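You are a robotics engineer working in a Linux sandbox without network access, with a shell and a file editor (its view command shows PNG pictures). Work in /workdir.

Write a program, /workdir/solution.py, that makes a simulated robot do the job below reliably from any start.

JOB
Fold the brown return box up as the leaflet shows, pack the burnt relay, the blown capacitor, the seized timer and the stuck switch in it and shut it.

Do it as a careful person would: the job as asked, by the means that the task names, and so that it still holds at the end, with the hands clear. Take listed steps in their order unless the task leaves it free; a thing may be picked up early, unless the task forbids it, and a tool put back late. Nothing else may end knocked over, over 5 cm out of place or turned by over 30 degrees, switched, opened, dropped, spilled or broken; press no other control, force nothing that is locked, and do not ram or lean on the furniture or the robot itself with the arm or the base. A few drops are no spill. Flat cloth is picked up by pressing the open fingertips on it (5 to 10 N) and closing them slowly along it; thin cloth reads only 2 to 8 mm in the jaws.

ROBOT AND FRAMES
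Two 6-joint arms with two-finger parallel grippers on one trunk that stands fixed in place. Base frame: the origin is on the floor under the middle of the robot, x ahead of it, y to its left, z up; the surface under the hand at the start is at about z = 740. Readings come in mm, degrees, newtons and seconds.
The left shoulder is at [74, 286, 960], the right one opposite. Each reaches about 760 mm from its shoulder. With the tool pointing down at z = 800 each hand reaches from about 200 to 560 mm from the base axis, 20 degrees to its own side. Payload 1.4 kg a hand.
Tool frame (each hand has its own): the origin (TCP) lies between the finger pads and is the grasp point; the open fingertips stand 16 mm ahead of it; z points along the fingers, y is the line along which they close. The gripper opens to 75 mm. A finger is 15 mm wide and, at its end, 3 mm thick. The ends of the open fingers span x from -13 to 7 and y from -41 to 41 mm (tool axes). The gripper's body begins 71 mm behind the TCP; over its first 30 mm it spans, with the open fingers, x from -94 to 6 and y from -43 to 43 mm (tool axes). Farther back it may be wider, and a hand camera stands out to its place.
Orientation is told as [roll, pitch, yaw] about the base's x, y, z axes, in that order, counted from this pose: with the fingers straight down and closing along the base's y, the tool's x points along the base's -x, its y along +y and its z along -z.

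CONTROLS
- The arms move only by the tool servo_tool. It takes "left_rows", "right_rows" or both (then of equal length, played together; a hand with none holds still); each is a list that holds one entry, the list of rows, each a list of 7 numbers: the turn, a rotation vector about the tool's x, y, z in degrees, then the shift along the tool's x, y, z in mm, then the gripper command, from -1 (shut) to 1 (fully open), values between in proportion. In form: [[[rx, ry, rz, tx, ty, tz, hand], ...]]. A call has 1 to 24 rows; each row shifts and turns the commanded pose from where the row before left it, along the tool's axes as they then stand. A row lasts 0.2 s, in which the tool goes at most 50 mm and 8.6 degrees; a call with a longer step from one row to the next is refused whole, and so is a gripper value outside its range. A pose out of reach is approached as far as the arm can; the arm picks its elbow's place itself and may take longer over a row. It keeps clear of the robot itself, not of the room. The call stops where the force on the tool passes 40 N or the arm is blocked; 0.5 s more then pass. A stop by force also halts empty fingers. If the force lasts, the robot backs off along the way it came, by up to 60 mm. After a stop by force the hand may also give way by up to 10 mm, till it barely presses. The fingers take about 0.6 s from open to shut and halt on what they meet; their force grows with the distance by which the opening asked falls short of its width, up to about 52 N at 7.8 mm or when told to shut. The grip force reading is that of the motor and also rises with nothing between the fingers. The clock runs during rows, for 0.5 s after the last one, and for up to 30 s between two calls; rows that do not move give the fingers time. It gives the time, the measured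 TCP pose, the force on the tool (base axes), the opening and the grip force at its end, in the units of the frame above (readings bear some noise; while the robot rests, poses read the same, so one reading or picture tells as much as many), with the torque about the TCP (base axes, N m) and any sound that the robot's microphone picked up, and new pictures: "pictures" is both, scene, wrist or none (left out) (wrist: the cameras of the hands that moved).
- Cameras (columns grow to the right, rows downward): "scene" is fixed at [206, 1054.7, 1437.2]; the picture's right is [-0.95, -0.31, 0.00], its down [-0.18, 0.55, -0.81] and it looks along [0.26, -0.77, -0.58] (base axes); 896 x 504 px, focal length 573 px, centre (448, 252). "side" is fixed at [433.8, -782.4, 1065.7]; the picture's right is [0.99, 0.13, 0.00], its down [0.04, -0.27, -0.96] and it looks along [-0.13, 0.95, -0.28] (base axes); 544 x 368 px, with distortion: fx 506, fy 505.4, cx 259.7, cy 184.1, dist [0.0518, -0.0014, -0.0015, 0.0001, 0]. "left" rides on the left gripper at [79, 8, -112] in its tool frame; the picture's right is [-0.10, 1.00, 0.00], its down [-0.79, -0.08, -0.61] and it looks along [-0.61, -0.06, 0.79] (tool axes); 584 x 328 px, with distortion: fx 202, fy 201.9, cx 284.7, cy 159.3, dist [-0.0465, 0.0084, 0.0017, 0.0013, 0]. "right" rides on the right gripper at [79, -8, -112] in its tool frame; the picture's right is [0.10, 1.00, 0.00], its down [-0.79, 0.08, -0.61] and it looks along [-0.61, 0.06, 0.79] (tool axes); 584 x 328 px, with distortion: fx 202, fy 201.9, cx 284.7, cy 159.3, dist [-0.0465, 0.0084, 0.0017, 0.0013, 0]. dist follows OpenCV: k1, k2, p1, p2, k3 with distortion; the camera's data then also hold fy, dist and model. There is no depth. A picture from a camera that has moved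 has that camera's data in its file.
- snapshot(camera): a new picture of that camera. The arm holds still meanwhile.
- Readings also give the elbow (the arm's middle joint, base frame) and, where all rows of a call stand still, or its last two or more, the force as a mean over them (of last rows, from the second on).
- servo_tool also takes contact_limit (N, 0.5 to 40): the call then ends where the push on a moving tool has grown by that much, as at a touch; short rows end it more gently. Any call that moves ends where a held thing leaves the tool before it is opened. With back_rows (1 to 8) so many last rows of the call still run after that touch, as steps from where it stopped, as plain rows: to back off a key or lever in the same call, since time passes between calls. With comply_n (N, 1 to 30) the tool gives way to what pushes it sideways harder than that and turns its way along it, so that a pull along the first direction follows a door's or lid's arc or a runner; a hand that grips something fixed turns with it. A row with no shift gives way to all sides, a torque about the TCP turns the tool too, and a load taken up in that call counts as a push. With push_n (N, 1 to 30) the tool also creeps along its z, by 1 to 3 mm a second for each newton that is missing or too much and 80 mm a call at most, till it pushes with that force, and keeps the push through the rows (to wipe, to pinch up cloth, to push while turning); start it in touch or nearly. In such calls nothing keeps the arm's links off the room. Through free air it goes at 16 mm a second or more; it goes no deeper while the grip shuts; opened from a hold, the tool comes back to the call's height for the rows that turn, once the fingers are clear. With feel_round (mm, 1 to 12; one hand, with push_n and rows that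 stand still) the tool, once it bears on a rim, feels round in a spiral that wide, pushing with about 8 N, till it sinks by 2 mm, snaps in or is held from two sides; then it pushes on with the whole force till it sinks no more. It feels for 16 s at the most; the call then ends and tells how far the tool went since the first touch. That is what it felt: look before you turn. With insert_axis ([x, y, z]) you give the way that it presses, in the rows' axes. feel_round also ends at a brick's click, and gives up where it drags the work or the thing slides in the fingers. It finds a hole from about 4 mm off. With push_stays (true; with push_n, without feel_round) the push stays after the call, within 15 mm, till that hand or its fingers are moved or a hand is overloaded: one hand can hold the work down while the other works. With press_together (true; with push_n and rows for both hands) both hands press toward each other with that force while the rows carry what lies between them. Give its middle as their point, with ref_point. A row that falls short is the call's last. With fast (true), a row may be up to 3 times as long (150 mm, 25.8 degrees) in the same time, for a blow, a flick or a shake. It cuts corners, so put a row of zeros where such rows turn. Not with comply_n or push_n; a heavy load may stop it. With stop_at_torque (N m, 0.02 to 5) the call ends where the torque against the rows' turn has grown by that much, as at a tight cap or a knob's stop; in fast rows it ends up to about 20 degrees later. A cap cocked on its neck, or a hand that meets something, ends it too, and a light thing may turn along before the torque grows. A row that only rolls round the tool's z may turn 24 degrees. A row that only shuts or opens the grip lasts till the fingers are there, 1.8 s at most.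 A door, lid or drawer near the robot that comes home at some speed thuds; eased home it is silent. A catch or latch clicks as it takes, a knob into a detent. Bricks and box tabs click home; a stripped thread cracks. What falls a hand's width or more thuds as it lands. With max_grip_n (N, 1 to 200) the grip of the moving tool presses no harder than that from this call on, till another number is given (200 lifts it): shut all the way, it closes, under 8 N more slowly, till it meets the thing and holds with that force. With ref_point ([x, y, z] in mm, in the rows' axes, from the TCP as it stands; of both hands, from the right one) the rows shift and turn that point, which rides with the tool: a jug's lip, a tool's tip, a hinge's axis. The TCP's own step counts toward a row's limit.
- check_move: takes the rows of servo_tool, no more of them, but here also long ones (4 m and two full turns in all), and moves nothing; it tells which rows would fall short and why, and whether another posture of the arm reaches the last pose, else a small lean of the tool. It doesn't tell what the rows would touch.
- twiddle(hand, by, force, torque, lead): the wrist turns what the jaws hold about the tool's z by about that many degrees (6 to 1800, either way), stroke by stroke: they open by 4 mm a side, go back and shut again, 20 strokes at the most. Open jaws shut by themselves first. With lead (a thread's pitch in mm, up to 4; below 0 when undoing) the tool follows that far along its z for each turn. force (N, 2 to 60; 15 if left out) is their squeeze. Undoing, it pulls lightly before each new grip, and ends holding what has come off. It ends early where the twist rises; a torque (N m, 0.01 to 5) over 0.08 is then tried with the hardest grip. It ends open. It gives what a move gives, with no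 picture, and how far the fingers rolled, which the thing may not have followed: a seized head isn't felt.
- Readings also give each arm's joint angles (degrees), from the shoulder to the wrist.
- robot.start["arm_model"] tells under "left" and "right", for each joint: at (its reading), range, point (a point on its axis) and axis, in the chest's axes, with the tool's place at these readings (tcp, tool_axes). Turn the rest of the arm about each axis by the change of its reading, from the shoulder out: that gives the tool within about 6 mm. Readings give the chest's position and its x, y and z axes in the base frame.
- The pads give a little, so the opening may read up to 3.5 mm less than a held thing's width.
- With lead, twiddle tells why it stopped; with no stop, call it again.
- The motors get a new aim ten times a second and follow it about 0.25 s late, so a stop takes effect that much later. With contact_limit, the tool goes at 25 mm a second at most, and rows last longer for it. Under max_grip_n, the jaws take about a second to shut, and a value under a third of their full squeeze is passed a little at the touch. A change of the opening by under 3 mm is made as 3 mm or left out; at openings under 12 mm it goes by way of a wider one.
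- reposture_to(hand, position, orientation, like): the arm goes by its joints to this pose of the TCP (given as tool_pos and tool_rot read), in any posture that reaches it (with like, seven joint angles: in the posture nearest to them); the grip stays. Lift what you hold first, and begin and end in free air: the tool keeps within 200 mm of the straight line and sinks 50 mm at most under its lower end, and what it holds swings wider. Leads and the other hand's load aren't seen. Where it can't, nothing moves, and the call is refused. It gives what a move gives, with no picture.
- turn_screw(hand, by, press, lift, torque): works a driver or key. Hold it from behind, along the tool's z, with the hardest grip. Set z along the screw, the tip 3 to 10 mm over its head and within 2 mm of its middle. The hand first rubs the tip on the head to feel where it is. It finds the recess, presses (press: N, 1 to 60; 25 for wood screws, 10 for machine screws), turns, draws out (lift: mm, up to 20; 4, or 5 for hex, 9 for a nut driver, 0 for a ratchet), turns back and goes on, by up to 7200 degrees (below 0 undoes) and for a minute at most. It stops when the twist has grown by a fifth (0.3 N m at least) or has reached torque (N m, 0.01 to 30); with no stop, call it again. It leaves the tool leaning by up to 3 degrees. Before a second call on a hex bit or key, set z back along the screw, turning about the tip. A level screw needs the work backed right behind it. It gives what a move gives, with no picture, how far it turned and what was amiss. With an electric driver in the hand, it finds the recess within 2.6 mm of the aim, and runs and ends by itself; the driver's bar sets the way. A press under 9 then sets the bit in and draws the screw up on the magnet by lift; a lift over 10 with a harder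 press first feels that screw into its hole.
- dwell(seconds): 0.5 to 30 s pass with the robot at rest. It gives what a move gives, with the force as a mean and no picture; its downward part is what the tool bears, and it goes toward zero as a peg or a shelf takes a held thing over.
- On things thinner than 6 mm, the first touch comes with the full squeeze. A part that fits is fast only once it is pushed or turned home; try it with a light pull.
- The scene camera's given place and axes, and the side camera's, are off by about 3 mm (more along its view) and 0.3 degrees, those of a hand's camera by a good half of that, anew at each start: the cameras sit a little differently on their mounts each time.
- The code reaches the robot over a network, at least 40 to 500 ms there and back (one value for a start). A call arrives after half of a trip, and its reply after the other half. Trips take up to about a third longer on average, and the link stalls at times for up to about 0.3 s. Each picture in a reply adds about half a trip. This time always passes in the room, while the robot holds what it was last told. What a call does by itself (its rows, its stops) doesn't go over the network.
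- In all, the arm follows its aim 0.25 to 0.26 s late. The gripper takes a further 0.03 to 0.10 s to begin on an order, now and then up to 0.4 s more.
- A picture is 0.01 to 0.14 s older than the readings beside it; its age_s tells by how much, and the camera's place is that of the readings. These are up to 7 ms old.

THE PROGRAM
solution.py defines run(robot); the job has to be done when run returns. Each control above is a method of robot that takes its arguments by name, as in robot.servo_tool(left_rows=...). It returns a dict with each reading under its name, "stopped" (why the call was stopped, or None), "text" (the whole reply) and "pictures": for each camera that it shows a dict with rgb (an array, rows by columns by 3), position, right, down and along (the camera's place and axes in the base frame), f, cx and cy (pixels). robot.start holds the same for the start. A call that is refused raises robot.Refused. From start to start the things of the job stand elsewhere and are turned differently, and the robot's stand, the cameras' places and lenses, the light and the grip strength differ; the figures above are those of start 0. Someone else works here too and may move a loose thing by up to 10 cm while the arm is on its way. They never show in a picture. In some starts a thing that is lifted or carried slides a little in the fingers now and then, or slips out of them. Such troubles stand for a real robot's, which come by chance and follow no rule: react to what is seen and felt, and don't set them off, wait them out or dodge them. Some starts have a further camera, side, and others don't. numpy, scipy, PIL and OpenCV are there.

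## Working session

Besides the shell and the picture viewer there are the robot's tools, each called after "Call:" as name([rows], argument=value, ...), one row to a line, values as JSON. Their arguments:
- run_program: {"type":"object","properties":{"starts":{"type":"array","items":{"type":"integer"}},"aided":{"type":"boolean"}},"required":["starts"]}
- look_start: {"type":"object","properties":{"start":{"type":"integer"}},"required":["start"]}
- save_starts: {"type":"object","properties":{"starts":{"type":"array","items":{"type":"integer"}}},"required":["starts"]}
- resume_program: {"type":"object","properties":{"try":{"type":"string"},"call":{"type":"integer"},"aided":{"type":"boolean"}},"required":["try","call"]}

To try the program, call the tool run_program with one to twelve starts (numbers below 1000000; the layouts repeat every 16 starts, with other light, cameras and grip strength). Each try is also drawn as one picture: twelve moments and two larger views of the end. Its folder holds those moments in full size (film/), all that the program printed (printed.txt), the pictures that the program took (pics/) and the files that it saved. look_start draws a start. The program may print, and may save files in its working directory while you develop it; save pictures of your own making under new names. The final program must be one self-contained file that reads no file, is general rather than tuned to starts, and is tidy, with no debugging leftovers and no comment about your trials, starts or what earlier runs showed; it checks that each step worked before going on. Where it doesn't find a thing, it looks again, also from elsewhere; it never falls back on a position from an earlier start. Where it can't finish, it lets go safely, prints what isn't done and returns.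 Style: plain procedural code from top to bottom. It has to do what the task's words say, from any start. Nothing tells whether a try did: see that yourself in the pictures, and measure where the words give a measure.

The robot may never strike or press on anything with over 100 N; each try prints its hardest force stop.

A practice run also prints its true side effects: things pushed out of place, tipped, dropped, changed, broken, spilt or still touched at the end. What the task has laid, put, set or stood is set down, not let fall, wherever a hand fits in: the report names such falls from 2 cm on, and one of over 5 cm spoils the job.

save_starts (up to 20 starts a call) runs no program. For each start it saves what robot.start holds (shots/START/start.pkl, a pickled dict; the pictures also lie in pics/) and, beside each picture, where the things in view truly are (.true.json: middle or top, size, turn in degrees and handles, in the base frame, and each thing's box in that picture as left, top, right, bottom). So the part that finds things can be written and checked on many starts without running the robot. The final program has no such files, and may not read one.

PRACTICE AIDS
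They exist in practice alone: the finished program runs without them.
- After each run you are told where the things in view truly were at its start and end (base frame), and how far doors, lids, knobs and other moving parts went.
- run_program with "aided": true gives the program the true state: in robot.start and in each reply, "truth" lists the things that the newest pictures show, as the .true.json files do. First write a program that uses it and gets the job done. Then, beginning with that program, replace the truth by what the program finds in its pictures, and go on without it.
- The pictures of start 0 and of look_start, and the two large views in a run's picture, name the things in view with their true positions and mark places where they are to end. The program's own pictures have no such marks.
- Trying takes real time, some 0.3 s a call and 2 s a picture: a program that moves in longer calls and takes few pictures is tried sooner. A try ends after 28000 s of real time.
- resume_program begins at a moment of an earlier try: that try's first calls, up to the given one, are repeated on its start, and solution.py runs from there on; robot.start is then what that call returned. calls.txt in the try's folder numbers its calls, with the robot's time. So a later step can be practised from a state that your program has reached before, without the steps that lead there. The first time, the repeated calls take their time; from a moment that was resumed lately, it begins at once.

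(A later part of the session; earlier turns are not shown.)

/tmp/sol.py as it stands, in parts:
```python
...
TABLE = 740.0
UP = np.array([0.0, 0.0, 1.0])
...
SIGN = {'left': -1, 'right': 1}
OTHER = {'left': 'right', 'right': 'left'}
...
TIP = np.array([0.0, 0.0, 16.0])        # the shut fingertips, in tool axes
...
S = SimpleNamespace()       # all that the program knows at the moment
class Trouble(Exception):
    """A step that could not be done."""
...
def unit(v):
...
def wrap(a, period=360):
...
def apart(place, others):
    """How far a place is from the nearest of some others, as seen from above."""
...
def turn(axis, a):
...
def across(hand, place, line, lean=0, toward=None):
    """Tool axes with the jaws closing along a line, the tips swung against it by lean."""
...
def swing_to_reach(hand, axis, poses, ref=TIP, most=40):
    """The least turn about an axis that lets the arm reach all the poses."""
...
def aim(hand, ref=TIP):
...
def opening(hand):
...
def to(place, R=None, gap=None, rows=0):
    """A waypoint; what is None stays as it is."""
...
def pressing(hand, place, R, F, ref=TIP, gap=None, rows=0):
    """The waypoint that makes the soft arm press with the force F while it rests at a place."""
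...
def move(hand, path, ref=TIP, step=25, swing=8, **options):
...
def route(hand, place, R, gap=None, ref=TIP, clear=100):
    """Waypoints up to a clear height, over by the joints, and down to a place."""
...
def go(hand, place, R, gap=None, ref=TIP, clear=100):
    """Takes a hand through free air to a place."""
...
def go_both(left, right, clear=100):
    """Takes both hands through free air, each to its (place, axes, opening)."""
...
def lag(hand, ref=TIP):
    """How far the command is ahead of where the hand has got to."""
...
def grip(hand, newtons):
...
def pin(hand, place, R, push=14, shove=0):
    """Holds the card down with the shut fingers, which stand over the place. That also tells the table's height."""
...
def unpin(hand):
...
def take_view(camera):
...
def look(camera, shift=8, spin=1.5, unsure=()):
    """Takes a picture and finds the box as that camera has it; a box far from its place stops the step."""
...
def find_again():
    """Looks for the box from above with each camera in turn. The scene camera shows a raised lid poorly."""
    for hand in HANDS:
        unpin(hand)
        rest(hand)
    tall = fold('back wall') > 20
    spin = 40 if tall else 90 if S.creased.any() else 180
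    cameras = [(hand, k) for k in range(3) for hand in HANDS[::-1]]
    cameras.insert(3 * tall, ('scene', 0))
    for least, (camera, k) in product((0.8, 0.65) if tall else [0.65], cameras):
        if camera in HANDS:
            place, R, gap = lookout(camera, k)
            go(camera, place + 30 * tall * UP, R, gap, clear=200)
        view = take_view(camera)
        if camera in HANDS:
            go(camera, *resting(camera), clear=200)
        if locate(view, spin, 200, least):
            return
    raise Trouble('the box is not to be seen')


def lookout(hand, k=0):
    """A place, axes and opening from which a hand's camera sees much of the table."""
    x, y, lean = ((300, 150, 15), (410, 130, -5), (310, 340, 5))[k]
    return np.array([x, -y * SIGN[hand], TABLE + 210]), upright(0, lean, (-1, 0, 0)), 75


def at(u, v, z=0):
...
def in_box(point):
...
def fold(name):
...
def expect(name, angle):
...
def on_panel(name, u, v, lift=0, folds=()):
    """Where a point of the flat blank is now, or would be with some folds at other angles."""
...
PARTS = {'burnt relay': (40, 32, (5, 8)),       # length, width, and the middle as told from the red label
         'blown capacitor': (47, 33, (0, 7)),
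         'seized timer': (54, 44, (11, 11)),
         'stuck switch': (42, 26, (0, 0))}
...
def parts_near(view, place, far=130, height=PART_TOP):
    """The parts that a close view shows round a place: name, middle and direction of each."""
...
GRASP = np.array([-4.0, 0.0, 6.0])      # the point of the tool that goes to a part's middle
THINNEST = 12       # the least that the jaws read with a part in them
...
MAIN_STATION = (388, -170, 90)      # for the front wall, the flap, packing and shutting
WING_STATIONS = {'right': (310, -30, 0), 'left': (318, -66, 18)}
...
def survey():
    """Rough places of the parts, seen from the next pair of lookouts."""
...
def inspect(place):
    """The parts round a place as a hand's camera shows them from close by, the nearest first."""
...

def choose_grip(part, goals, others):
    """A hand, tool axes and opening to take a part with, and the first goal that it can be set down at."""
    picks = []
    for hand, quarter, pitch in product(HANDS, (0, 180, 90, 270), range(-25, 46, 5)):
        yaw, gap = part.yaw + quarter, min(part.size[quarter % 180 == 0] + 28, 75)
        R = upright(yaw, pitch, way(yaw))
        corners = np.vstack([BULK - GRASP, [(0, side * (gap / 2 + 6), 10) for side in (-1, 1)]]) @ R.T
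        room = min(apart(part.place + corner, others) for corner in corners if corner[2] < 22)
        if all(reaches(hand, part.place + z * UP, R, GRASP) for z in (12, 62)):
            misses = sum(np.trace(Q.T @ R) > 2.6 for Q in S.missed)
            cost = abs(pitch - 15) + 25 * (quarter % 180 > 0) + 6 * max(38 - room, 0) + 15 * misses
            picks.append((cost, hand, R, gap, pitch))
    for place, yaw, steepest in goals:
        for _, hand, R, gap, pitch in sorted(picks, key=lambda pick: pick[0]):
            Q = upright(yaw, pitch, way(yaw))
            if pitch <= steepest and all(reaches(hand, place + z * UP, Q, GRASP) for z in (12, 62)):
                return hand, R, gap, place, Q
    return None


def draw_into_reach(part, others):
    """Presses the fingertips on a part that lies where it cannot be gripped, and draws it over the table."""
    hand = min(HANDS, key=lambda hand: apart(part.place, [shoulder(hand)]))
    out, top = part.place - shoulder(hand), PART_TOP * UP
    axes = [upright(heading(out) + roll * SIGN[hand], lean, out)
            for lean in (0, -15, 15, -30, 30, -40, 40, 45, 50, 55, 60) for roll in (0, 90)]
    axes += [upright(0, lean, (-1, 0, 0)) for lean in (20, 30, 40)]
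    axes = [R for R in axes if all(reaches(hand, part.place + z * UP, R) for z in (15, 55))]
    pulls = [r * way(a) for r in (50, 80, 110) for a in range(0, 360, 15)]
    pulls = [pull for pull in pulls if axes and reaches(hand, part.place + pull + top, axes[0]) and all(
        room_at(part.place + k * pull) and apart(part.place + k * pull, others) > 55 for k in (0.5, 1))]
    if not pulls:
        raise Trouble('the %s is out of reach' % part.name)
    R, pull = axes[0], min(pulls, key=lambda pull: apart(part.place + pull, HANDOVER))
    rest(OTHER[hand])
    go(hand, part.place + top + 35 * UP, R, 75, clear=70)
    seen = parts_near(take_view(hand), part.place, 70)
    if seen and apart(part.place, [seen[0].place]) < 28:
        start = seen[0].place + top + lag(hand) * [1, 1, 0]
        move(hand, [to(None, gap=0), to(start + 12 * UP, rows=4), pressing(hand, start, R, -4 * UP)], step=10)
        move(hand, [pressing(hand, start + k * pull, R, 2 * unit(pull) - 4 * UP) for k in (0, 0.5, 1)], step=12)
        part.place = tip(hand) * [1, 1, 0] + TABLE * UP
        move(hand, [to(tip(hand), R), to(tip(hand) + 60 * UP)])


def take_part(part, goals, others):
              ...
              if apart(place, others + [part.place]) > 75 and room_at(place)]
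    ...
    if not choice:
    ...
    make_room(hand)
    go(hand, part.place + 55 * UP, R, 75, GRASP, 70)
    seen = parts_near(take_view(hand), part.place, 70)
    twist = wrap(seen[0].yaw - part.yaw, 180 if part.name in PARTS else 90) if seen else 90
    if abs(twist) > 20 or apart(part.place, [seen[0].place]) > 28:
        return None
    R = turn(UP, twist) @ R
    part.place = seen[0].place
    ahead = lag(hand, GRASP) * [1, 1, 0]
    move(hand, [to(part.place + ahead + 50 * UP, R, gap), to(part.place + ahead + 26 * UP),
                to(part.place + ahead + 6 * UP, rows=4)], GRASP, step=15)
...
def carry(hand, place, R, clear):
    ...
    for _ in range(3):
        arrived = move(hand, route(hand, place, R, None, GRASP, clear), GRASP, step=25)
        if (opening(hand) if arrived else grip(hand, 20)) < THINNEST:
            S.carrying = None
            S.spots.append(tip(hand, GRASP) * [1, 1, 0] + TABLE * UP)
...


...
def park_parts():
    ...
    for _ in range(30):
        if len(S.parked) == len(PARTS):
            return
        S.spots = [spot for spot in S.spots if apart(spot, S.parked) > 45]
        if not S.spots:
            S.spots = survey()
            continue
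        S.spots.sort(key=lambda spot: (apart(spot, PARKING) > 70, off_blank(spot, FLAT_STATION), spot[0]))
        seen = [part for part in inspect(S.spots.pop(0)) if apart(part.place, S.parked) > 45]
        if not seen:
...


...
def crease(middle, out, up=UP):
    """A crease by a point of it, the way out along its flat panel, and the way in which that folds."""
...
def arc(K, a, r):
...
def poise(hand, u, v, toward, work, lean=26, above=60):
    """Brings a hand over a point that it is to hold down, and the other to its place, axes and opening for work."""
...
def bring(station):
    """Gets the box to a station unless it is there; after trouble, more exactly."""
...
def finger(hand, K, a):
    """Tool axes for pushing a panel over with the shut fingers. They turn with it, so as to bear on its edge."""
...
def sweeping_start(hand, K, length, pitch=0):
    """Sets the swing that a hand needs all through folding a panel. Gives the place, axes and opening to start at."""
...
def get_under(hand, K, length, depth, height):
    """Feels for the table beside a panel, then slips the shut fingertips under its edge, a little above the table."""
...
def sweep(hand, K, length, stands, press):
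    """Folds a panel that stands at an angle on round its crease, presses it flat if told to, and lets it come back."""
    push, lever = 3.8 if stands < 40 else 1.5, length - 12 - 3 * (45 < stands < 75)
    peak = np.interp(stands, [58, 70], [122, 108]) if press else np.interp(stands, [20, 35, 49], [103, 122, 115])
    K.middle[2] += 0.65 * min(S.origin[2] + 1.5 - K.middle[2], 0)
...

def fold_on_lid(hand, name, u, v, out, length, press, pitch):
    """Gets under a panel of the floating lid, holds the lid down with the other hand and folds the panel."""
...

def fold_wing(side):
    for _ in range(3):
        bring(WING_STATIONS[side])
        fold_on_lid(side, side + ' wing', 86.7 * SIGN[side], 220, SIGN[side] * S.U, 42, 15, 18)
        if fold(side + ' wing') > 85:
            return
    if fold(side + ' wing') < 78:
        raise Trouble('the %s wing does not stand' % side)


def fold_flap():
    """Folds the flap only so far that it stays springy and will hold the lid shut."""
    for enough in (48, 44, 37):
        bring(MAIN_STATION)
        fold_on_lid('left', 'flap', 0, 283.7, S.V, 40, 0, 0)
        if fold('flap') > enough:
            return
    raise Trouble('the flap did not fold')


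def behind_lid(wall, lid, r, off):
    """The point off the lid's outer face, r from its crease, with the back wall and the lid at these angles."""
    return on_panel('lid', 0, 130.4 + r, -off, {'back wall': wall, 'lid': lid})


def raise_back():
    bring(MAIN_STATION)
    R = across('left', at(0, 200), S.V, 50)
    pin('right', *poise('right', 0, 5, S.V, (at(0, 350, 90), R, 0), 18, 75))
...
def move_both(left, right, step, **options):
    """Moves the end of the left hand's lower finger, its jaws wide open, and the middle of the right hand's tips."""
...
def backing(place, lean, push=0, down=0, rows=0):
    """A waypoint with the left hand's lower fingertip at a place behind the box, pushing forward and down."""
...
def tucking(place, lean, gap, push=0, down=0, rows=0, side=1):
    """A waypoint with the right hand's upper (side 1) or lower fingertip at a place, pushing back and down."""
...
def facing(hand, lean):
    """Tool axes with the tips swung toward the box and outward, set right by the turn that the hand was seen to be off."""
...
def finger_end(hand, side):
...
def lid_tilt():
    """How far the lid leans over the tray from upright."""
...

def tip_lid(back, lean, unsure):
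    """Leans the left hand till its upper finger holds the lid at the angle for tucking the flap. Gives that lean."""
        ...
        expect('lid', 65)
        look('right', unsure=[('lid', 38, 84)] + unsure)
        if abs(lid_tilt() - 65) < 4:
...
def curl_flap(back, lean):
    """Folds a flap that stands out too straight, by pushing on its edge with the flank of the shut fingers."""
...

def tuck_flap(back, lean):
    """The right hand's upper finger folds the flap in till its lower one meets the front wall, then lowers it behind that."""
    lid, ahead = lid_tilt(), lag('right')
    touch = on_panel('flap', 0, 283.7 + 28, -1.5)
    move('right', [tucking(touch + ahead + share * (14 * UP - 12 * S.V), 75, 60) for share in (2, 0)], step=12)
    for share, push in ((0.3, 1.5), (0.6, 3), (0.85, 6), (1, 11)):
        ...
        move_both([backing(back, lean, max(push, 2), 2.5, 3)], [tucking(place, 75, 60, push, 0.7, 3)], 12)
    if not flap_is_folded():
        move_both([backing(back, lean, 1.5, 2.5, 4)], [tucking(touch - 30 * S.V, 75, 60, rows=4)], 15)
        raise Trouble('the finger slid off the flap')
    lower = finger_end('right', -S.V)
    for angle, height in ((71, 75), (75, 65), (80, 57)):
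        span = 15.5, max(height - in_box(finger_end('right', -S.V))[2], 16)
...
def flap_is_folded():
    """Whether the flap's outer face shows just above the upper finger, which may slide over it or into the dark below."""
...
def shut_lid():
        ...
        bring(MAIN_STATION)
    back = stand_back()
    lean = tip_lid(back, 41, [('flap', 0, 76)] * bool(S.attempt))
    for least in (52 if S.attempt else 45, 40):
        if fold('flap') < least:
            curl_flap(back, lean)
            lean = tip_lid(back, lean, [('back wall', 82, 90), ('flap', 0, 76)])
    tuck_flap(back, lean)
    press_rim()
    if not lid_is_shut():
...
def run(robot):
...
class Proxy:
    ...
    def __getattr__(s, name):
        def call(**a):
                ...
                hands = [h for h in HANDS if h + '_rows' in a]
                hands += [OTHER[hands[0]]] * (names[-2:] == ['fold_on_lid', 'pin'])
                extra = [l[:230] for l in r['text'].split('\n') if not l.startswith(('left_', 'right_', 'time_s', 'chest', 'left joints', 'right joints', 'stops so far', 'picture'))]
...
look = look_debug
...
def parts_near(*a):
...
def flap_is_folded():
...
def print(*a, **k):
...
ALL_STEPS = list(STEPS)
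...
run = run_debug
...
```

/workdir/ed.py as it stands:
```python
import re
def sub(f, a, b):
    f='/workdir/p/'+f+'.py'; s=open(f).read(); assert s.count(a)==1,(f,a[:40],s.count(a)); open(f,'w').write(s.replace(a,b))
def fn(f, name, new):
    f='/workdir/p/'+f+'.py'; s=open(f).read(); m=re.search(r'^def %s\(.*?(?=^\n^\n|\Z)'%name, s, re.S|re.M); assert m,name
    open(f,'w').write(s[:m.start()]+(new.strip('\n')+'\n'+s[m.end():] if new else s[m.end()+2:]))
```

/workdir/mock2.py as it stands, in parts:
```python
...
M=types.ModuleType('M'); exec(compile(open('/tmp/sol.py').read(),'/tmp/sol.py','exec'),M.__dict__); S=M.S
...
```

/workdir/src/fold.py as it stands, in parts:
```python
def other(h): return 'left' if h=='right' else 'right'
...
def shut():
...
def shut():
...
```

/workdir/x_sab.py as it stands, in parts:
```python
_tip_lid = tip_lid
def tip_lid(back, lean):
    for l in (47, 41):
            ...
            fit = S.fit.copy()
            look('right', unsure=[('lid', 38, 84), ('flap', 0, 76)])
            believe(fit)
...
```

```bash
cd /workdir && grep -h -A1 "held thing left" runs/06*/log.txt runs/07*/log.txt | grep -v "held thing\|^--" | awk '{print $3, $NF}' | sort | uniq -c | sort -rn | head -20; grep -n "tip_lid\|curl_flap\|tuck_flap\|stand_back\|FIT" runs/074_start227/log.txt | sed -n '/stand_back/,$p' | cut -c1-250 | head -50
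```

```text
     59 fold_front>roll_front o0
      8 fold_ear>swing_ear o0
      4 shut_lid>go o24
      4 carry>grip o0
      2 tuck_flap>move_both t0)
      2 tuck_flap>move_both o20
      2 fold_ear>pinch_ear o0
      1 take_part>carry o41
      1 roll_front>grip o9
      1 put_down>release o45
      1 fold_front>roll_front o9
      1 fold 272
      1 carry>grip o20
      1 carry>grip o14
      1 carry>grip o12
563:437 2787/846 stand_back>go_both r14 L(1,357,59) e(1,7,4) F(-0,1,0) o75 R(1,-140,74) e(1,-0,-1) F(2,-2,-1) o45 
564:438     stand_back>look right TRUE WT=94 FW=89 IW=85 FL=48 LFe=90 RFe=90 LS=90 LW=93 RW=93 box(391,-167,741,90 t0)
565:        FIT FW=90 WT=90 IW=90 BW=28 LID=-3 FL=46 LS=90 LFe=90 LBe=78 LW=94 RS=90 RFe=90 RBe=83 RW=93 box(393,-164,745,89) err(2,4,-0) off(1,1,-1) good 0.91 of 74 [8, 1.5, [('back wall', 10, 90), ('lid', -12, 80)]] cpu 3.5
566:439     stand_back>look left TRUE WT=94 FW=89 IW=85 FL=48 LFe=90 RFe=90 LS=90 LW=93 RW=93 box(391,-167,741,90 t0)
567:        FIT FW=90 WT=90 IW=90 BW=28 LID=-3 FL=46 LS=90 LFe=90 LBe=78 LW=94 RS=90 RFe=90 RBe=83 RW=93 box(385,-161,741,90) err(-4,-4,-2) off(-3,8,1) good 0.91 of 24  cpu 0.1
568:440 2809/852 stand_back>move_both r6 L(-3,272,49) e(0,6,4) F(0,0,1) o75 R(3,-90,29) e(-2,-0,-4) F(1,-1,1) o0 FW=89 WT=94 IW=85 FL=48 LFe=90 RFe=90 LW=93 LS=90 RS=90 box(391,-167,741,90 t0)
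569:441 2834/856 stand_back>move_both r18 L(-6,58,76) e(8,16,-13) F(-1,4,-0) o75 R(4,-83,34) e(1,-7,-6) F(1,-1,-1) o0 WT=94 FW=90 IW=85 BW=90 LID=46 LFe=90 RFe=90 LBe=90 RBe=90 LW=93 box(390,-163,741,90 t0)
570:442 2844/858 stand_back>move_both r4 L(-5,48,64) e(8,14,-10) F(0,3,0) o75 R(4,-83,34) e(1,-7,-6) F(0,-2,-0) o0 WT=94 FW=90 IW=85 BW=90 LID=67 FL=48 LFe=90 LBe=90 RFe=90 RBe=90 box(390,-163,741,90 t0)
571:443 2854/860 stand_back>move_both r6 L(-4,49,62) e(9,-4,9) F(1,-0,2) o75 R(6,-136,54) e(1,3,0) F(-1,1,0) o0 BW=90 LID=68 LBe=90 WT=94 FW=89 FL=48 RBe=90 IW=86 LFe=90 RFe=90 box(390,-163,741,90 t0)
572:444 2861/861 tip_lid>move_both r3 L(-4,49,62) e(9,-4,9) F(1,0,2) o75 R(-29,-140,71) e(1,0,1) F(2,-1,-1) o75 BW=90 LID=68 LBe=90 RBe=90 WT=94 LFe=90 FL=48 FW=89 IW=86 LW=93 box(390,-163,741,90 t0)
573:445     tip_lid>look right TRUE BW=90 LID=68 LBe=90 RBe=90 WT=94 LFe=90 FL=48 FW=89 IW=86 LW=93 box(390,-163,741,90 t0)
574:        FIT FW=90 WT=90 IW=90 BW=90 LID=68 FL=46 LS=90 LFe=90 LBe=78 LW=94 RS=90 RFe=90 RBe=83 RW=93 box(397,-163,746,90) err(3,4,-0) off(5,3,-1) good 0.98 of 63 [8, 1.5, [('lid', 38, 84)]] cpu 0.8
575:446 2875/864 shut_lid>tuck_flap r9 R(-3,-93,64) e(1,1,-3) F(1,-1,-1) o60 
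576:447 2882/865 tuck_flap>move_both r3 L(-18,53,55) e(8,-1,5) F(1,-1,1) o75 R(-2,-88,60) e(3,-2,1) F(1,-2,-1) o60 WT=94 FL=49 BW=90 FW=89 IW=86 LID=70 LBe=90 LFe=90 RBe=90 RFe=90 box(390,-163,741,90 t0)
577:448 2889/867 tuck_flap>move_both r3 L(-21,52,54) e(5,4,-1) F(-0,0,0) o75 R(-3,-78,58) e(3,-1,2) F(0,-1,-0) o60 FL=49 WT=94 BW=88 FW=89 IW=86 LID=75 LBe=90 LFe=90 RBe=90 RFe=90 box(389,-162,741,90 t0)
578:449 2896/868 tuck_flap>move_both r3 L(-22,51,54) e(6,17,-16) F(-1,4,1) o75 R(-3,-75,57) e(8,-10,2) F(1,-5,2) o60 FL=49 WT=94 BW=90 FW=90 IW=86 LID=73 LBe=90 LFe=90 RBe=90 RFe=90 box(390,-161,741,91 t0)
579:450 2906/869 tuck_flap>move_both r3 L(-22,50,55) e(11,39,-41) F(-1,10,4) o75 R(-2,-73,57) e(15,-21,-0) F(-1,-8,3) o60 FL=49 WT=94 BW=90 FW=90 IW=86 LID=73 LBe=90 LFe=90 RBe=90 RFe=90 box(390,-160,741,91 t0)
581:        FIT FLAP False
582:452 2920/871 tuck_flap>move_both r5 L(-21,53,54) e(4,-3,6) F(-0,-0,1) o75 R(-1,-121,69) e(1,3,1) F(-1,3,1) o60 BW=90 FL=49 LID=71 WT=94 LBe=90 FW=89 IW=86 RBe=90 LFe=90 LW=93 box(388,-163,741,90 t0)
```

```bash
cd /workdir && cat > e7.py <<'EOF'
from ed import *
# 1 lookouts
sub('c_look', """            place, R, gap = lookout(camera, k)
            go(camera, place + 30 * tall * UP, R, gap, clear=200)
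""", """            go(camera, *lookout(camera, k), clear=200)
""")
sub('c_look', """    return np.array([x, -y * SIGN[hand], TABLE + 210])""", """    if hand == 'right' and fold('back wall') > 20:      # clear of the raised lid
        y = max(y, 250)
    return np.array([x, -y * SIGN[hand], TABLE + 210])""")
# 4 carry, comb
sub('d_parts', """        arrived = move(hand, route(hand, place, R, None, GRASP, clear), GRASP, step=25)
        if (opening(hand) if arrived else grip(hand, 20)) < THINNEST:
""", """        if not move(hand, route(hand, place, R, None, GRASP, clear), GRASP, step=25):
            move(hand, [to(None, rows=14)])     # empty jaws are slow to shut
        if opening(hand) < THINNEST:
""")
sub('d_parts', """        if len(S.parked) == len(PARTS):
            return
        S.spots = [spot for spot in S.spots if apart(spot, S.parked) > 45]
        if not S.spots:
            S.spots = survey()
            continue
""", """        if len(S.parked) == len(PARTS):
            S.spots = []
            return
        S.spots = [spot for spot in S.spots if apart(spot, S.parked) > 45]
        if not S.spots:
            S.spots = (comb() if S.surveys % 2 else []) + survey()
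            continue
""")
sub('d_parts', """def choose_grip(""", """def comb():
    \"\"\"Goes over the table with close looks, for parts that hide their labels. Gives the first new places.\"\"\"
    for x, y in ((335, -265), (335, -50), (550, -50), (550, -265), (335, 160), (500, 160)):
        places = [part.place for part in inspect(np.array([x, y, TABLE])) if apart(part.place, S.parked) > 45]
        if places:
            return places
    return []


def hover(hand, part, R, ref, enough):
    \"\"\"Brings the open hand over a part, till its camera shows that near enough to the aim. Tells whether it does.\"\"\"
    for _ in range(3):
        go(hand, part.place + (55 + 37 * abs(R[2, 1])) * UP, R, 75, ref, 70)
        seen = parts_near(take_view(hand), part.place, 80)
        off = apart(part.place, [other.place for other in seen])
        if off > 55 or off > 28 and seen[0].name != part.name:
            return False
        part.place, part.yaw = seen[0].place, seen[0].yaw
        if off < enough:
            return True
    return False


def choose_grip(""")
sub('d_parts', """    go(hand, part.place + top + 35 * UP, R, 75, clear=70)
    seen = parts_near(take_view(hand), part.place, 70)
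    if seen and apart(part.place, [seen[0].place]) < 28:
        start = seen[0].place + top + lag(hand) * [1, 1, 0]
        move(hand, [to(None, gap=0), to(start + 12 * UP, rows=4), pressing(hand, start, R, -4 * UP)], step=10)
        move(hand, [pressing(hand, start + k * pull, R, 2 * unit(pull) - 4 * UP) for k in (0, 0.5, 1)], step=12)
""", """    if hover(hand, part, R, TIP, 15):
        S.spots.append(part.place)
        start = part.place + top + lag(hand) * [1, 1, 0]
        move(hand, [to(None, gap=0), to(start + 12 * UP, rows=4), to(start - 4 * UP), pressing(hand, start, R, -4 * UP)], step=10)
        move(hand, [pressing(hand, start + k * pull, R, 2 * unit(pull) - 4 * UP) for k in (0, 0.5, 1)], step=12)
""")
sub('d_parts', """    go(hand, part.place + 55 * UP, R, 75, GRASP, 70)
    seen = parts_near(take_view(hand), part.place, 70)
    twist = wrap(seen[0].yaw - part.yaw, 180 if part.name in PARTS else 90) if seen else 90
    if abs(twist) > 20 or apart(part.place, [seen[0].place]) > 28:
        return None
    R = turn(UP, twist) @ R
    part.place = seen[0].place
    ahead = lag(hand, GRASP) * [1, 1, 0]
""", """    before, found = part.yaw, hover(hand, part, R, GRASP, 28)
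    twist = wrap(part.yaw - before, 180 if part.name in PARTS else 90)
    if not found or abs(twist) > 20:
        return None
    R, ahead = turn(UP, twist) @ R, lag(hand, GRASP) * [1, 1, 0]
""")
# 2 flap
sub('e_fold', "if press else np.interp(stands, [20, 35, 49], [103, 122, 115])", "if press else 103")
fn('e_fold', 'fold_on_lid', '''
def start_on_lid(hand, u, v, out, length, pitch=0):
    """Gets under a panel of the floating lid, and holds the lid down with the other hand. Gives the panel's crease."""
    K = crease(at(u, v, 1.5), out)
    held = poise(OTHER[hand], -u / 6, 192, out, sweeping_start(hand, K, length, pitch), above=85)
    look(hand)
    K.middle = at(u, v, 1.5)
    get_under(hand, K, length, 20, 8)
    move(hand, [pressing(hand, arc(K, 0, length - 21) + lag(hand) * [1, 1, 0], finger(hand, K, 0), -7 * UP - 1.5 * out)], step=12)
    pin(OTHER[hand], *held, 22, 4 * out)
    return K


def look_from_lid(hand, name, place, out, lean):
    """Sees how a panel of the lid stands, from a place over the lid."""
    R = across(hand, S.origin, out, lean, out)
    go(hand, place, swing_to_reach(hand, out, [(place, R)]) @ R)
    look(hand, 10, 3, [(name, 0, 112), ('back wall', 0, 36)])
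''')
fn('e_fold', 'fold_wing', '''
def fold_wing(side):
    s, name = SIGN[side], side + ' wing'
    for _ in range(3):
        bring(WING_STATIONS[side])
        K = start_on_lid(side, 86.7 * s, 220, s * S.U, 42, 18)
        # the softer the wrist has shown itself at the table, the farther it trails its reading
        K.middle -= K.out * np.clip(3 + 0.5 * in_box(K.middle)[2], 0, 7)
        sweep(side, K, 42, fold(name), 15)
        unpin(OTHER[side])
        expect(name, 90)
        look_from_lid(OTHER[side], name, at(0, 160, 105), K.out, 12)
        if fold(name) > 85:
            return
    if fold(name) < 78:
        raise Trouble('the %s does not stand' % name)
''')
fn('e_fold', 'fold_flap', '''
def fold_flap():
    """Folds the flap only so far that it stays springy and will hold the lid shut."""
    beyond = 4
    for enough in (49, 45, 37):
        bring(MAIN_STATION)
        K = start_on_lid('left', 0, 283.7, S.V, 40)
        K.middle -= beyond * K.out
        sweep('left', K, 40, fold('flap'), 0)
        unpin('right')
        expect('flap', 55)
        move('right', [to(at(0, 60, 125))])
        look_from_lid('left', 'flap', at(0, 265, 125), K.out, 12)
        if fold('flap') > enough:
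            return
        beyond = min(beyond + (58 - fold('flap')) / 1.15, 13)
    raise Trouble('the flap did not fold')
''')
# 3 tuck
fn('e_fold', 'stand_back', '''
def stop_axes():
    return across('right', at(0, -80), -S.V, 45)


def press_back(stop, first, *path):
    """The left hand goes along a path to press the back wall upright against the tray, which the right hand stops.

    Gives the place where the lower finger bears on that wall."""
    R, stop = stop_axes(), stop + lag('right')
    move_both([first], [to(stop - 25 * S.V, R, 0), to(stop)], 15)
    move_both(path, [pressing('right', stop, R, 4 * S.V, rows=10)], 14)
    back = np.minimum(finger_end('left', S.V), [np.inf, np.inf, S.origin[2] + 37])
    move_both([backing(back, 41, 5, 2, 4)], [to(None)], 14)
    move_both([backing(back, 41, 1.5, 2.5, 3)], [to(stop, R, rows=3), to(stop - 50 * S.V + 20 * UP)], 25)
    expect('back wall', 90)
    return back


def stand_back():
    """Stands the back wall up with the left hand's open jaws, which come in under the lid."""
    go_both((at(0, 350, 55), facing('left', 54), 75), (at(0, -140, 75), stop_axes(), 0))
    look('right', unsure=[('back wall', 10, 90), ('lid', -12, 80)] + [('flap', 0, 76)] * bool(S.attempt))
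    stop = at(0, -86, 28)
    look('left')
    return press_back(stop, *[backing(at(0, v, z), 54, push, down) for v, z, push, down in (
        (285, 14, 0, 0), (160, 30, 2, 0), (110, 35, 3, 1), (83, 35, 7, 1))])


def stand_back_again(back):
    """Stands the back wall up anew, as a push on the flap may have tilted it."""
    move('right', [to(at(0, -140, 70), stop_axes(), 0)])
    return press_back(at(0, -86, 28), backing(back, 54, 1.5, 2.5, 3), backing(back, 54, 7, 1, 5))
''')
sub('e_fold', "def tip_lid(back, lean, unsure):", "def tip_lid(back, lean):")
sub('e_fold', "unsure=[('lid', 38, 84)] + unsure)", "unsure=[('lid', 38, 84), ('flap', 0, 76)])")
sub('e_fold', '''def tuck_flap(back, lean):
    """The right hand's upper finger folds the flap in till its lower one meets the front wall, then lowers it behind that."""
    lid, ahead = lid_tilt(), lag('right')
    touch = on_panel('flap', 0, 283.7 + 28, -1.5)
''', '''def fold_flap_in(back, lean):
    """The right hand's upper finger folds the flap in till its lower one meets the front wall. Tells whether it did."""
    touch, ahead = on_panel('flap', 0, 283.7 + 28, -1.5), lag('right')
''')
sub('e_fold', '''    if not flap_is_folded():
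        move_both([backing(back, lean, 1.5, 2.5, 4)], [tucking(touch - 30 * S.V, 75, 60, rows=4)], 15)
        raise Trouble('the finger slid off the flap')
    lower = finger_end('right', -S.V)
''', '''    folded = flap_is_folded()
    if not folded:
        move_both([backing(back, lean, 1.5, 2.5, 4)], [tucking(touch - 30 * S.V, 75, 60, rows=4)], 15)
    return folded


def tuck_flap(back, lean):
    """Lowers the lid while the right hand's upper finger guides the flap behind the front wall."""
    lid, lower = lid_tilt(), finger_end('right', -S.V)
''')
sub('e_fold', '''    back = stand_back()
    lean = tip_lid(back, 41, [('flap', 0, 76)] * bool(S.attempt))
    for least in (52 if S.attempt else 45, 40):
        if fold('flap') < least:
            curl_flap(back, lean)
            lean = tip_lid(back, lean, [('back wall', 82, 90), ('flap', 0, 76)])
    tuck_flap(back, lean)
''', '''    back, lean = stand_back(), 41
    for least in (50, 57, 57):
        lean = tip_lid(back, lean)
        if fold('flap') < least:
            curl_flap(back, lean)
            back = stand_back_again(back)
            lean = tip_lid(back, lean)
        if fold_flap_in(back, lean):
            break
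        back = stand_back_again(back)
    else:
        raise Trouble('the finger slides off the flap')
    tuck_flap(back, lean)
''')
sub('z_debug', "names[-2:] == ['fold_on_lid', 'pin']", "names[-2:] == ['start_on_lid', 'pin']")
EOF
PYTHONPATH=/workdir python3 e7.py && python3 build.py out=/tmp/sol.py && cat mock2.py | head -80; grep -n "fold_on_lid" runs/074_start227/log.txt | tail -8 | cut -c1-220
```

```text
2275 lines
import sys, os, json, pickle, types, time, numpy as np
from scipy.spatial.transform import Rotation as Rot
d='/tmp/mock/'+sys.argv[1]; os.makedirs(d,exist_ok=True); os.chdir(d); open('log.txt','w')
M=types.ModuleType('M'); exec(compile(open('/tmp/sol.py').read(),'/tmp/sol.py','exec'),M.__dict__); S=M.S
L=int(sys.argv[1]); soft=len(sys.argv)>2 and sys.argv[2]=='soft'
if not soft: M.STIFFNESS=M.STIFFNESS*1000
st=pickle.load(open(f'/workdir/shots/{L}/start.pkl','rb'))
things={}
import glob
for f in glob.glob(f'/workdir/shots/{L}/pics/*.true.json'):
    for t in json.load(open(f))['things']: things[t['name']]=t
box=things['brown return box']; BOX=np.array([*box['centre'][:2],box['yaw']+90.])
parts={n:[np.array([*things[n]['centre'][:2],740.]),things[n]['yaw']] for n in M.PARTS if n in things}
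for a in sys.argv[3:]:
    k,x,y,w=a.split(','); parts[list(parts)[int(k)]]=[np.array([float(x),float(y),740.]),float(w)]
class Refused(Exception): pass
class Mock:
    Refused=Refused
    def __init__(s):
        s._n=0; s.t=0; S.reply=st; s.q={h:M.joints(h) for h in M.HANDS}; s.P={h:M.read_pose(h) for h in M.HANDS}; s.g={h:75 for h in M.HANDS}; s.start=st; s.held=None; s.pics=0; s.w={}
    def reply(s,text='time_s'):
        r={'time_s':round(s.t,1),'stopped':None,'text':text,'pictures':{}}
        for h in M.HANDS:
            p,R=s.P[h]; r[h+'_tool_pos']=p; r[h+'_tool_rot']=Rot.from_matrix(R@M.DOWN.T).as_euler('xyz',degrees=True); r[h+'_force']=[0,0,0]; r[h+'_opening']=max(s.g[h],s.w.get(h,0))
            r[h+'_joint angles']=np.insert(s.q[h],2,0)
        return r
    def dwell(s,seconds): s.t+=seconds; return s.reply()
    def snapshot(s,camera): s._n+=1; s.t+=0.5; s.pics+=1; return s.reply()
    def servo_tool(s,**a):
        import traceback; names=[f.name for f in traceback.extract_stack()]; s._n+=1
        for h in M.HANDS:
            bad=[]
            for row in a.get(h+'_rows',[[]])[0]:
                assert np.linalg.norm(row[:3])<8.6 and np.linalg.norm(row[3:6])<50, (row,names)
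                p,R=s.P[h]; s.P[h]=(p+R@np.array(row[3:6]),R@Rot.from_rotvec(np.radians(row[:3])).as_matrix()); s.g[h]=(row[6]+1)*37.5
                q,e=M.converge(h,*s.P[h],s.q[h]); s.q[h]=q
                x,y,z=(s.P[h][0]+M.BALLS[:,:3]@s.P[h][1].T).T
                body=min(*(np.hypot(np.maximum(x-120,0),np.maximum(z-848,0))-M.BALLS[:,3]),np.hypot(x[3]-85,y[3]-M.shoulder(h)[1])-35)
                x,y,z=(S.board[:,None]-M.arm_pose(h,q)[2][3:]).T; board=np.hypot(np.maximum(x*0.866-z*0.5,0),np.maximum(y,0)).min()
                if e>1 or q[2]<33 or body<5 or board<60: bad.append((round(e+max(5-body,0)+max(60-board,0)),'e%.0f body%.0f board%.0f'%(e,body,board),q.round(),s.P[h][0].round()))
                if s.held and s.held[0]==h: parts[s.held[1]]=[(s.P[h][0]+s.P[h][1]@M.GRASP)*[1,1,0]+[0,0,740],M.heading(s.P[h][1][:,1])+s.held[2]]
            if bad: print('   MOCK',s._n,names[-7:-2],h,len(bad),max(bad,key=lambda b:b[0]))
            if h+'_rows' in a:
                if 'grip' in names:
                    s.w[h]=30 if 'take_part' in names else 9 if 'fold_front' in names and 'rock' not in names and 'slide' not in names else 2.2
                    if 'take_part' in names:
                        n=min(parts,key=lambda n:np.linalg.norm(parts[n][0]-s.P[h][0])); s.held=(h,n,parts[n][1]-M.heading(s.P[h][1][:,1]))
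                if 'draw_into_reach' in names and 'go' not in names and 'rest' not in names:
                    n=sys._getframe(4).f_locals['part'].name; parts[n][0]=(s.P[h][0]+s.P[h][1]@M.TIP)*[1,1,0]+[0,0,740]; print('drawn',n,parts[n][0])
                if 'release' in names: s.w[h]=0; s.held=None
        s.t+=0.8+0.2*len(a.get('left_rows',a.get('right_rows'))[0]); return s.reply('click, click' if 'seat_tabs' in names else 'time_s')
R=Mock()
def take_view(c): S.robot.snapshot(camera=c); return None
M.take_view=take_view; M.make_view=lambda *a:None; M.upright_view=lambda v:v; M.righted=lambda v,e:v
def look(c,*a,**k): take_view(c)
M.look=look; M.flap_is_folded=lambda:True
M.lid_is_shut=lambda:M.move('right',[M.tucking(M.at(0,-190,120),55,75)])
first=[1]
def locate(view,*a):
    f=S.fit.copy()
    if first: f[[0,1,6]]=BOX; first.pop()
    M.believe(f); return True
M.locate=locate
M.spot_parts=lambda v,e:[p[0].copy() for p in parts.values()]
M.parts_near=lambda v,place,far=130,h=0:sorted([types.SimpleNamespace(name=n,place=p[0].copy(),yaw=p[1],size=M.PARTS[n][:2]) for n,p in parts.items() if np.abs(p[0]-place)[:2].max()<far],key=lambda p:np.linalg.norm(p.place-place))
print('layout',L,BOX,len(parts))
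M.run(R); print('time',R.t,'calls',R._n,'pics',R.pics, 'pushes',open('log.txt').read().count('PUSH'))
465:361     fold_on_lid>look left TRUE FL=47 LW=93 RW=93 BW=13 LBe=85 RBe=84 LS=90 RS=91 WT=94 box(387,-164,741,90 t0)
467:362 2346/711 fold_on_lid>get_under r6 L(-1,351,1) e(-0,4,10) F(0,1,2) o0 
468:363 2351/713 fold_on_lid>get_under r7 L(-1,306,9) e(-1,7,-0) F(2,0,0) o0 
469:364 2353/714 fold_flap>fold_on_lid r3 L(-0,307,1) e(5,3,22) F(-4,5,11) o0 
470:365 2364/718 fold_on_lid>pin r17 R(2,182,-5) e(33,42,66) F(0,-5,22) o0 L(-0,307,1) e(5,3,22) F(-2,2,7) o0 
476:371 2394/726 fold_on_lid>sweep r11 L(-3,325,105) e(-3,7,-1) F(-0,1,-0) o0 
477:372 2401/728 fold_on_lid>unpin r9 R(2,182,94) e(0,0,-3) F(-0,-1,-1) o0 
478:373     fold_on_lid>look left TRUE FL=49 LW=93 RW=93 BW=14 LBe=85 RBe=84 LS=90 RS=91 WT=94 box(386,-164,741,89 t0)
```

```bash
cd /workdir && sed -e 's/^M.run(R).*$//' mock2.py > mock3.py && cat >> mock3.py <<'EOF'
cnt={'f':0,'l':0,'loc':0}
def fif():
    cnt['f']+=1
    if cnt['f']==1: M.expect('flap',49)
    return cnt['f']>1
M.flap_is_folded=fif
def lis():
    cnt['l']+=1
    M.go('right', S.origin + [0, -210, 88], M.turn(M.UP, 90 - S.heading) @ M.facing('right', 55), 75, clear=0)
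    return cnt['l']>2
M.lid_is_shut=lis
_loc=M.locate
def loc(view,*a):
    if M.fold('back wall')>20:
        cnt['loc']+=1
        if cnt['loc']<8: return False
    return _loc(view,*a)
M.locate=loc
_cl=M.clear_table
def ct():
    print('comb',M.comb()[:1]); 
    for x, y in ((335, -265), (335, -50), (550, -50), (550, -265), (335, 160), (500, 160)): M.inspect(np.array([x,y,740.]))
    _cl()
M.ALL_STEPS[1]=('clear the table',ct)
M.run(R); print('time',R.t,'calls',R._n,'pics',R.pics, cnt)
EOF
python3 build.py out=/tmp/sol.py tries=4; (python3 mock3.py 3 soft > /tmp/m3.txt 2>&1 &) ; python3 mock2.py 6 soft 2>&1 | cut -c1-250 | tail -20; sleep 5; cut -c1-250 /tmp/m3.txt
```

```text
2275 lines
layout 6 [305. 264. -19.] 4
   MOCK 382 ['slide', 'rest', 'go', 'move', 'play'] left 1 (0, 'e0 body233 board375', array([35., 59., 33., 73., 86., 34.]), array([467., -27., 905.]))
The box is folded, packed and shut.
0:0/0s 1:0/111s 2:57/55s 3:83/53s 4:109/117s 5:169/113s 6:229/30s 7:244/29s 8:259/29s 9:274/29s 10:289/111s 11:343/14s 12:352/56s 13:381/59s 14:411/46s 15:434/21s 16:444/84s 17:495/52s  real 20
time 1013.1000000000018 calls 522 pics 95 pushes 2
layout 3 [396. 269.  18.] 4
comb [array([ 365., -216.,  740.])]
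   MOCK 401 ['slide', 'rest', 'go', 'move', 'play'] left 1 (0, 'e0 body233 board464', array([35., 59., 33., 73., 86., 34.]), array([467., -27., 905.]))
Trouble when trying to shut the lid: the lid does not stay shut.
The box is folded, packed and shut.
0:0/0s 1:0/142s 2:76/55s 3:102/53s 4:128/114s 5:188/114s 6:248/30s 7:263/30s 8:278/29s 9:293/29s 10:308/111s 11:362/14s 12:371/56s 13:400/59s 14:430/46s 15:453/21s 16:463/88s 17:514/197s  real 22
time 1189.7000000000028 calls 617 pics 117 {'f': 3, 'l': 3, 'loc': 8}
```

```bash
cd /workdir && python3 build.py tries=4 extra=x_fault.py pics=move_both
```

```text
2301 lines
```

Call:
run_program(starts=[226,227,229,231,238,225,240,249,250,251,253,255], aided=true)

```text
start 226: the program ran to its end; ended at 1021 s after 509 calls; force stops 0; side effects: none; picture: runs/075_start226/film.png
truly, at the start (base frame, mm): brown return box middle [365.0, 168.0, 741.0], turned -93.0 degrees; burnt relay middle [273.0, -108.0, 750.0], turned -148.0 degrees; brown return box inside top [366.0, 168.0, 743.0], turned -93.0 degrees; blown capacitor middle [329.0, -195.0, 750.0], turned -169.0 degrees; seized timer middle [500.0, -142.0, 751.0], turned 125.0 degrees; stuck switch middle [399.0, -243.0, 750.0], turned 108.0 degrees; brown return box right side middle [359.0, 52.0, 741.0], turned to 0.0 degrees (shut 90.0, open 0.0); brown return box right front ear middle [252.0, 57.0, 741.0], turned to -0.0 degrees (shut 90.0, open 0.0); brown return box front wall middle [258.0, 173.0, 741.0], turned to -0.0 degrees (shut 90.0, open 0.0); brown return box wall top middle [231.0, 174.0, 741.0], turned to -0.0 degrees (shut 90.0, open 0.0); brown return box right back ear middle [465.0, 47.0, 741.0], turned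 to 0.0 degrees (shut 90.0, open 0.0); brown return box inner wall middle [203.0, 175.0, 741.0], turned to 0.0 degrees (shut 90.0, open 0.0); brown return box back wall middle [471.0, 163.0, 741.0], turned to -0.0 degrees (shut 90.0, open 0.0); brown return box left side middle [370.0, 284.0, 741.0], turned to 0.0 degrees (shut 90.0, open 0.0); brown return box left front ear middle [263.0, 289.0, 741.0], turned to -0.0 degrees (shut 90.0, open 0.0); brown return box right lid wing middle [570.0, 52.0, 741.0], turned to 0.0 degrees (shut 90.0, open 0.0)
truly, at the end (base frame, mm): brown return box middle [387.0, -191.0, 741.0], turned 7.0 degrees; burnt relay middle [342.0, -163.0, 753.0], turned -172.0 degrees; brown return box inside top [386.0, -189.0, 743.0], turned 7.0 degrees; blown capacitor middle [352.0, -225.0, 753.0], turned -171.0 degrees; seized timer middle [418.0, -155.0, 754.0], turned 7.0 degrees; stuck switch middle [432.0, -212.0, 753.0], turned 8.0 degrees; brown return box left front ear middle [335.0, -276.0, 766.0], turned to 89.6 degrees (shut 90.0, open 0.0); brown return box wall top middle [397.0, -269.0, 791.0], turned to 89.1 degrees (shut 90.0, open 0.0); brown return box left side middle [296.0, -202.0, 766.0], turned to 89.6 degrees (shut 90.0, open 0.0); brown return box front wall middle [397.0, -272.0, 766.0], turned to 89.4 degrees (shut 90.0, open 0.0); brown return box left lid wing middle [301.0, -197.0, 768.0], turned to 93.5 degrees (shut 90.0, open 0.0); brown return box inner wall middle [396.0, -265.0, 766.0], turned to 90.0 degrees (shut 90.0, open 0.0); brown return box lid flap middle [396.0, -260.0, 764.0], turned to 85.1 degrees (shut 90.0, open 0.0); brown return box lid middle [386.0, -184.0, 787.0], turned to 94.7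 degrees (shut 90.0, open 0.0); brown return box right front ear middle [458.0, -261.0, 766.0], turned to 89.6 degrees (shut 90.0, open 0.0); brown return box left back ear middle [313.0, -121.0, 766.0], turned to 89.4 degrees (shut 90.0, open 0.0)
truly, parts that move: brown return box right side turns from 90 (shut) to 0 (open) degrees: 0 at the start, -0.2 to 161.7 on the way, 90.7 at the end; brown return box right front ear turns from 90 (shut) to 0 (open) degrees: -0 at the start, -78.9 to 170.1 on the way, 89.6 at the end; brown return box front wall turns from 90 (shut) to 0 (open) degrees: -0 at the start, -0 to 90.6 on the way, 89.4 at the end; brown return box wall top turns from 90 (shut) to 0 (open) degrees: -0 at the start, -0 to 98.2 on the way, 89.1 at the end; brown return box right back ear turns from 90 (shut) to 0 (open) degrees: 0 at the start, -78.9 to 170.8 on the way, 89.5 at the end; brown return box inner wall turns from 90 (shut) to 0 (open) degrees: 0 at the start, 0 to 111 on the way, 90 at the end; brown return box back wall turns from 90 (shut) to 0 (open) degrees: -0 at the start, -0 to 90.5 on the way, 87.8 at the end; brown return box left side turns from 90 (shut) to 0 (open) degrees: 0 at the start, 0 to 161.8 on the way, 89.6 at the end
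fault flap
Trouble when trying to fold the front wall: the front wall did not bend.
The box is folded, packed and shut.
0:0/0s 1:0/157s 2:66/21s 3:77/20s 4:88/76s 5:134/51s 6:163/34s 7:178/32s 8:193/34s 9:208/35s 10:223/164s 11:300/14s 12:310/47s 13:336/50s 14:363/49s 15:388/23s 16:398/100s 17:453/103s  real 3587

start 227: the program ran to its end; ended at 1266 s after 630 calls; force stops 0; side effects: none; picture: runs/075_start227/film.png
truly, at the start (base frame, mm): brown return box middle [396.0, 269.0, 741.0], turned -72.0 degrees; burnt relay middle [429.0, -23.0, 750.0], turned 74.0 degrees; brown return box inside top [397.0, 269.0, 743.0], turned -72.0 degrees; blown capacitor middle [494.0, -51.0, 750.0], turned -79.0 degrees; seized timer middle [365.0, -216.0, 751.0], turned 179.0 degrees; stuck switch middle [517.0, 78.0, 750.0], turned -93.0 degrees; brown return box left side middle [360.0, 379.0, 741.0], turned to 0.0 degrees (shut 90.0, open 0.0); brown return box front wall middle [294.0, 236.0, 741.0], turned to -0.0 degrees (shut 90.0, open 0.0); brown return box left front ear middle [258.0, 347.0, 741.0], turned to -0.0 degrees (shut 90.0, open 0.0); brown return box wall top middle [268.0, 228.0, 741.0], turned to -0.0 degrees (shut 90.0, open 0.0); brown return box back wall middle [497.0, 301.0, 741.0], turned to -0.0 degrees (shut 90.0, open 0.0); brown return box inner wall middle [242.0, 220.0, 741.0], turned to -0.0 degrees (shut 90.0, open 0.0); brown return box left back ear middle [461.0, 411.0, 741.0], turned to 0.0 degrees (shut 90.0, open 0.0); brown return box right side middle [431.0, 158.0, 741.0], turned to 0.0 degrees (shut 90.0, open 0.0); brown return box right front ear middle [328.0, 125.0, 741.0], turned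 to -0.0 degrees (shut 90.0, open 0.0); brown return box right back ear middle [531.0, 190.0, 741.0], turned to 0.0 degrees (shut 90.0, open 0.0)
truly, at the end (base frame, mm): brown return box middle [396.0, -143.0, 741.0], turned 9.0 degrees; burnt relay middle [371.0, -109.0, 753.0], turned 100.0 degrees; brown return box inside top [396.0, -141.0, 743.0], turned 9.0 degrees; blown capacitor middle [371.0, -171.0, 753.0], turned -164.0 degrees; seized timer middle [429.0, -105.0, 754.0], turned -80.0 degrees; stuck switch middle [438.0, -164.0, 753.0], turned -170.0 degrees; brown return box left front ear middle [346.0, -230.0, 766.0], turned to 89.6 degrees (shut 90.0, open 0.0); brown return box wall top middle [408.0, -221.0, 790.0], turned to 93.4 degrees (shut 90.0, open 0.0); brown return box front wall middle [408.0, -224.0, 766.0], turned to 89.4 degrees (shut 90.0, open 0.0); brown return box left side middle [306.0, -157.0, 766.0], turned to 89.7 degrees (shut 90.0, open 0.0); brown return box inner wall middle [407.0, -217.0, 766.0], turned to 85.7 degrees (shut 90.0, open 0.0); brown return box lid flap middle [407.0, -212.0, 764.0], turned to 84.8 degrees (shut 90.0, open 0.0); brown return box left lid wing middle [310.0, -152.0, 768.0], turned to 90.4 degrees (shut 90.0, open 0.0); brown return box lid middle [395.0, -136.0, 787.0], turned to 94.9 degrees (shut 90.0, open 0.0); brown return box right front ear middle [469.0, -211.0, 766.0], turned to 89.6 degrees (shut 90.0, open 0.0); brown return box left back ear middle [321.0, -75.0, 766.0], turned to 89.4 degrees (shut 90.0, open 0.0)
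truly, parts that move: brown return box left side turns from 90 (shut) to 0 (open) degrees: 0 at the start, 0 to 161.5 on the way, 89.7 at the end; brown return box front wall turns from 90 (shut) to 0 (open) degrees: -0 at the start, -0 to 90.6 on the way, 89.4 at the end; brown return box left front ear turns from 90 (shut) to 0 (open) degrees: -0 at the start, -78.9 to 172 on the way, 89.6 at the end; brown return box wall top turns from 90 (shut) to 0 (open) degrees: -0 at the start, -0.1 to 98.3 on the way, 93.4 at the end; brown return box back wall turns from 90 (shut) to 0 (open) degrees: -0 at the start, -0 to 90.5 on the way, 87.6 at the end; brown return box inner wall turns from 90 (shut) to 0 (open) degrees: -0 at the start, -0 to 110.9 on the way, 85.7 at the end; brown return box left back ear turns from 90 (shut) to 0 (open) degrees: 0 at the start, -78.9 to 163.2 on the way, 89.4 at the end; brown return box right side turns from 90 (shut) to 0 (open) degrees: 0 at the start, -0.1 to 162.1 on the way, 90.1 at the end
fault none
Trouble when trying to shut the lid: the lid does not stay shut.
Trouble when trying to shut the lid: the lid does not stay shut.
The box is folded, packed and shut.
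0:0/0s 1:0/158s 2:75/21s 3:86/19s 4:97/100s 5:154/51s 6:183/35s 7:198/33s 8:213/33s 9:228/33s 10:243/99s 11:294/14s 12:303/53s 13:333/50s 14:359/49s 15:384/22s 16:394/158s 17:482/330s  real 4430

start 229: the program ran to its end; ended at 1249 s after 596 calls; force stops 1, the hardest at 40 N; side effects: none; picture: runs/075_start229/film.png
truly, at the start (base frame, mm): brown return box middle [414.0, 271.0, 741.0], turned 53.0 degrees; burnt relay middle [537.0, -138.0, 750.0], turned -152.0 degrees; brown return box inside top [413.0, 272.0, 743.0], turned 53.0 degrees; blown capacitor middle [316.0, -166.0, 750.0], turned 126.0 degrees; seized timer middle [339.0, 56.0, 751.0], turned 178.0 degrees; stuck switch middle [296.0, -6.0, 750.0], turned -161.0 degrees; brown return box left side middle [345.0, 177.0, 741.0], turned to 0.0 degrees (shut 90.0, open 0.0); brown return box left back ear middle [260.0, 241.0, 741.0], turned to 0.0 degrees (shut 90.0, open 0.0); brown return box left front ear middle [431.0, 114.0, 741.0], turned to -0.0 degrees (shut 90.0, open 0.0); brown return box back wall middle [329.0, 334.0, 741.0], turned to -0.0 degrees (shut 90.0, open 0.0); brown return box left lid wing middle [182.0, 311.0, 741.0], turned to 0.0 degrees (shut 90.0, open 0.0); brown return box front wall middle [500.0, 208.0, 741.0], turned to -0.0 degrees (shut 90.0, open 0.0); brown return box wall top middle [522.0, 191.0, 741.0], turned to -0.0 degrees (shut 90.0, open 0.0); brown return box lid middle [248.0, 394.0, 741.0], turned to 0.0 degrees (shut 90.0, open 0.0); brown return box inner wall middle [544.0, 175.0, 741.0], turned to 0.0 degrees (shut 90.0, open 0.0); brown return box right side middle [483.0, 364.0, 741.0], turned to 0.0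 degrees (shut 90.0, open 0.0)
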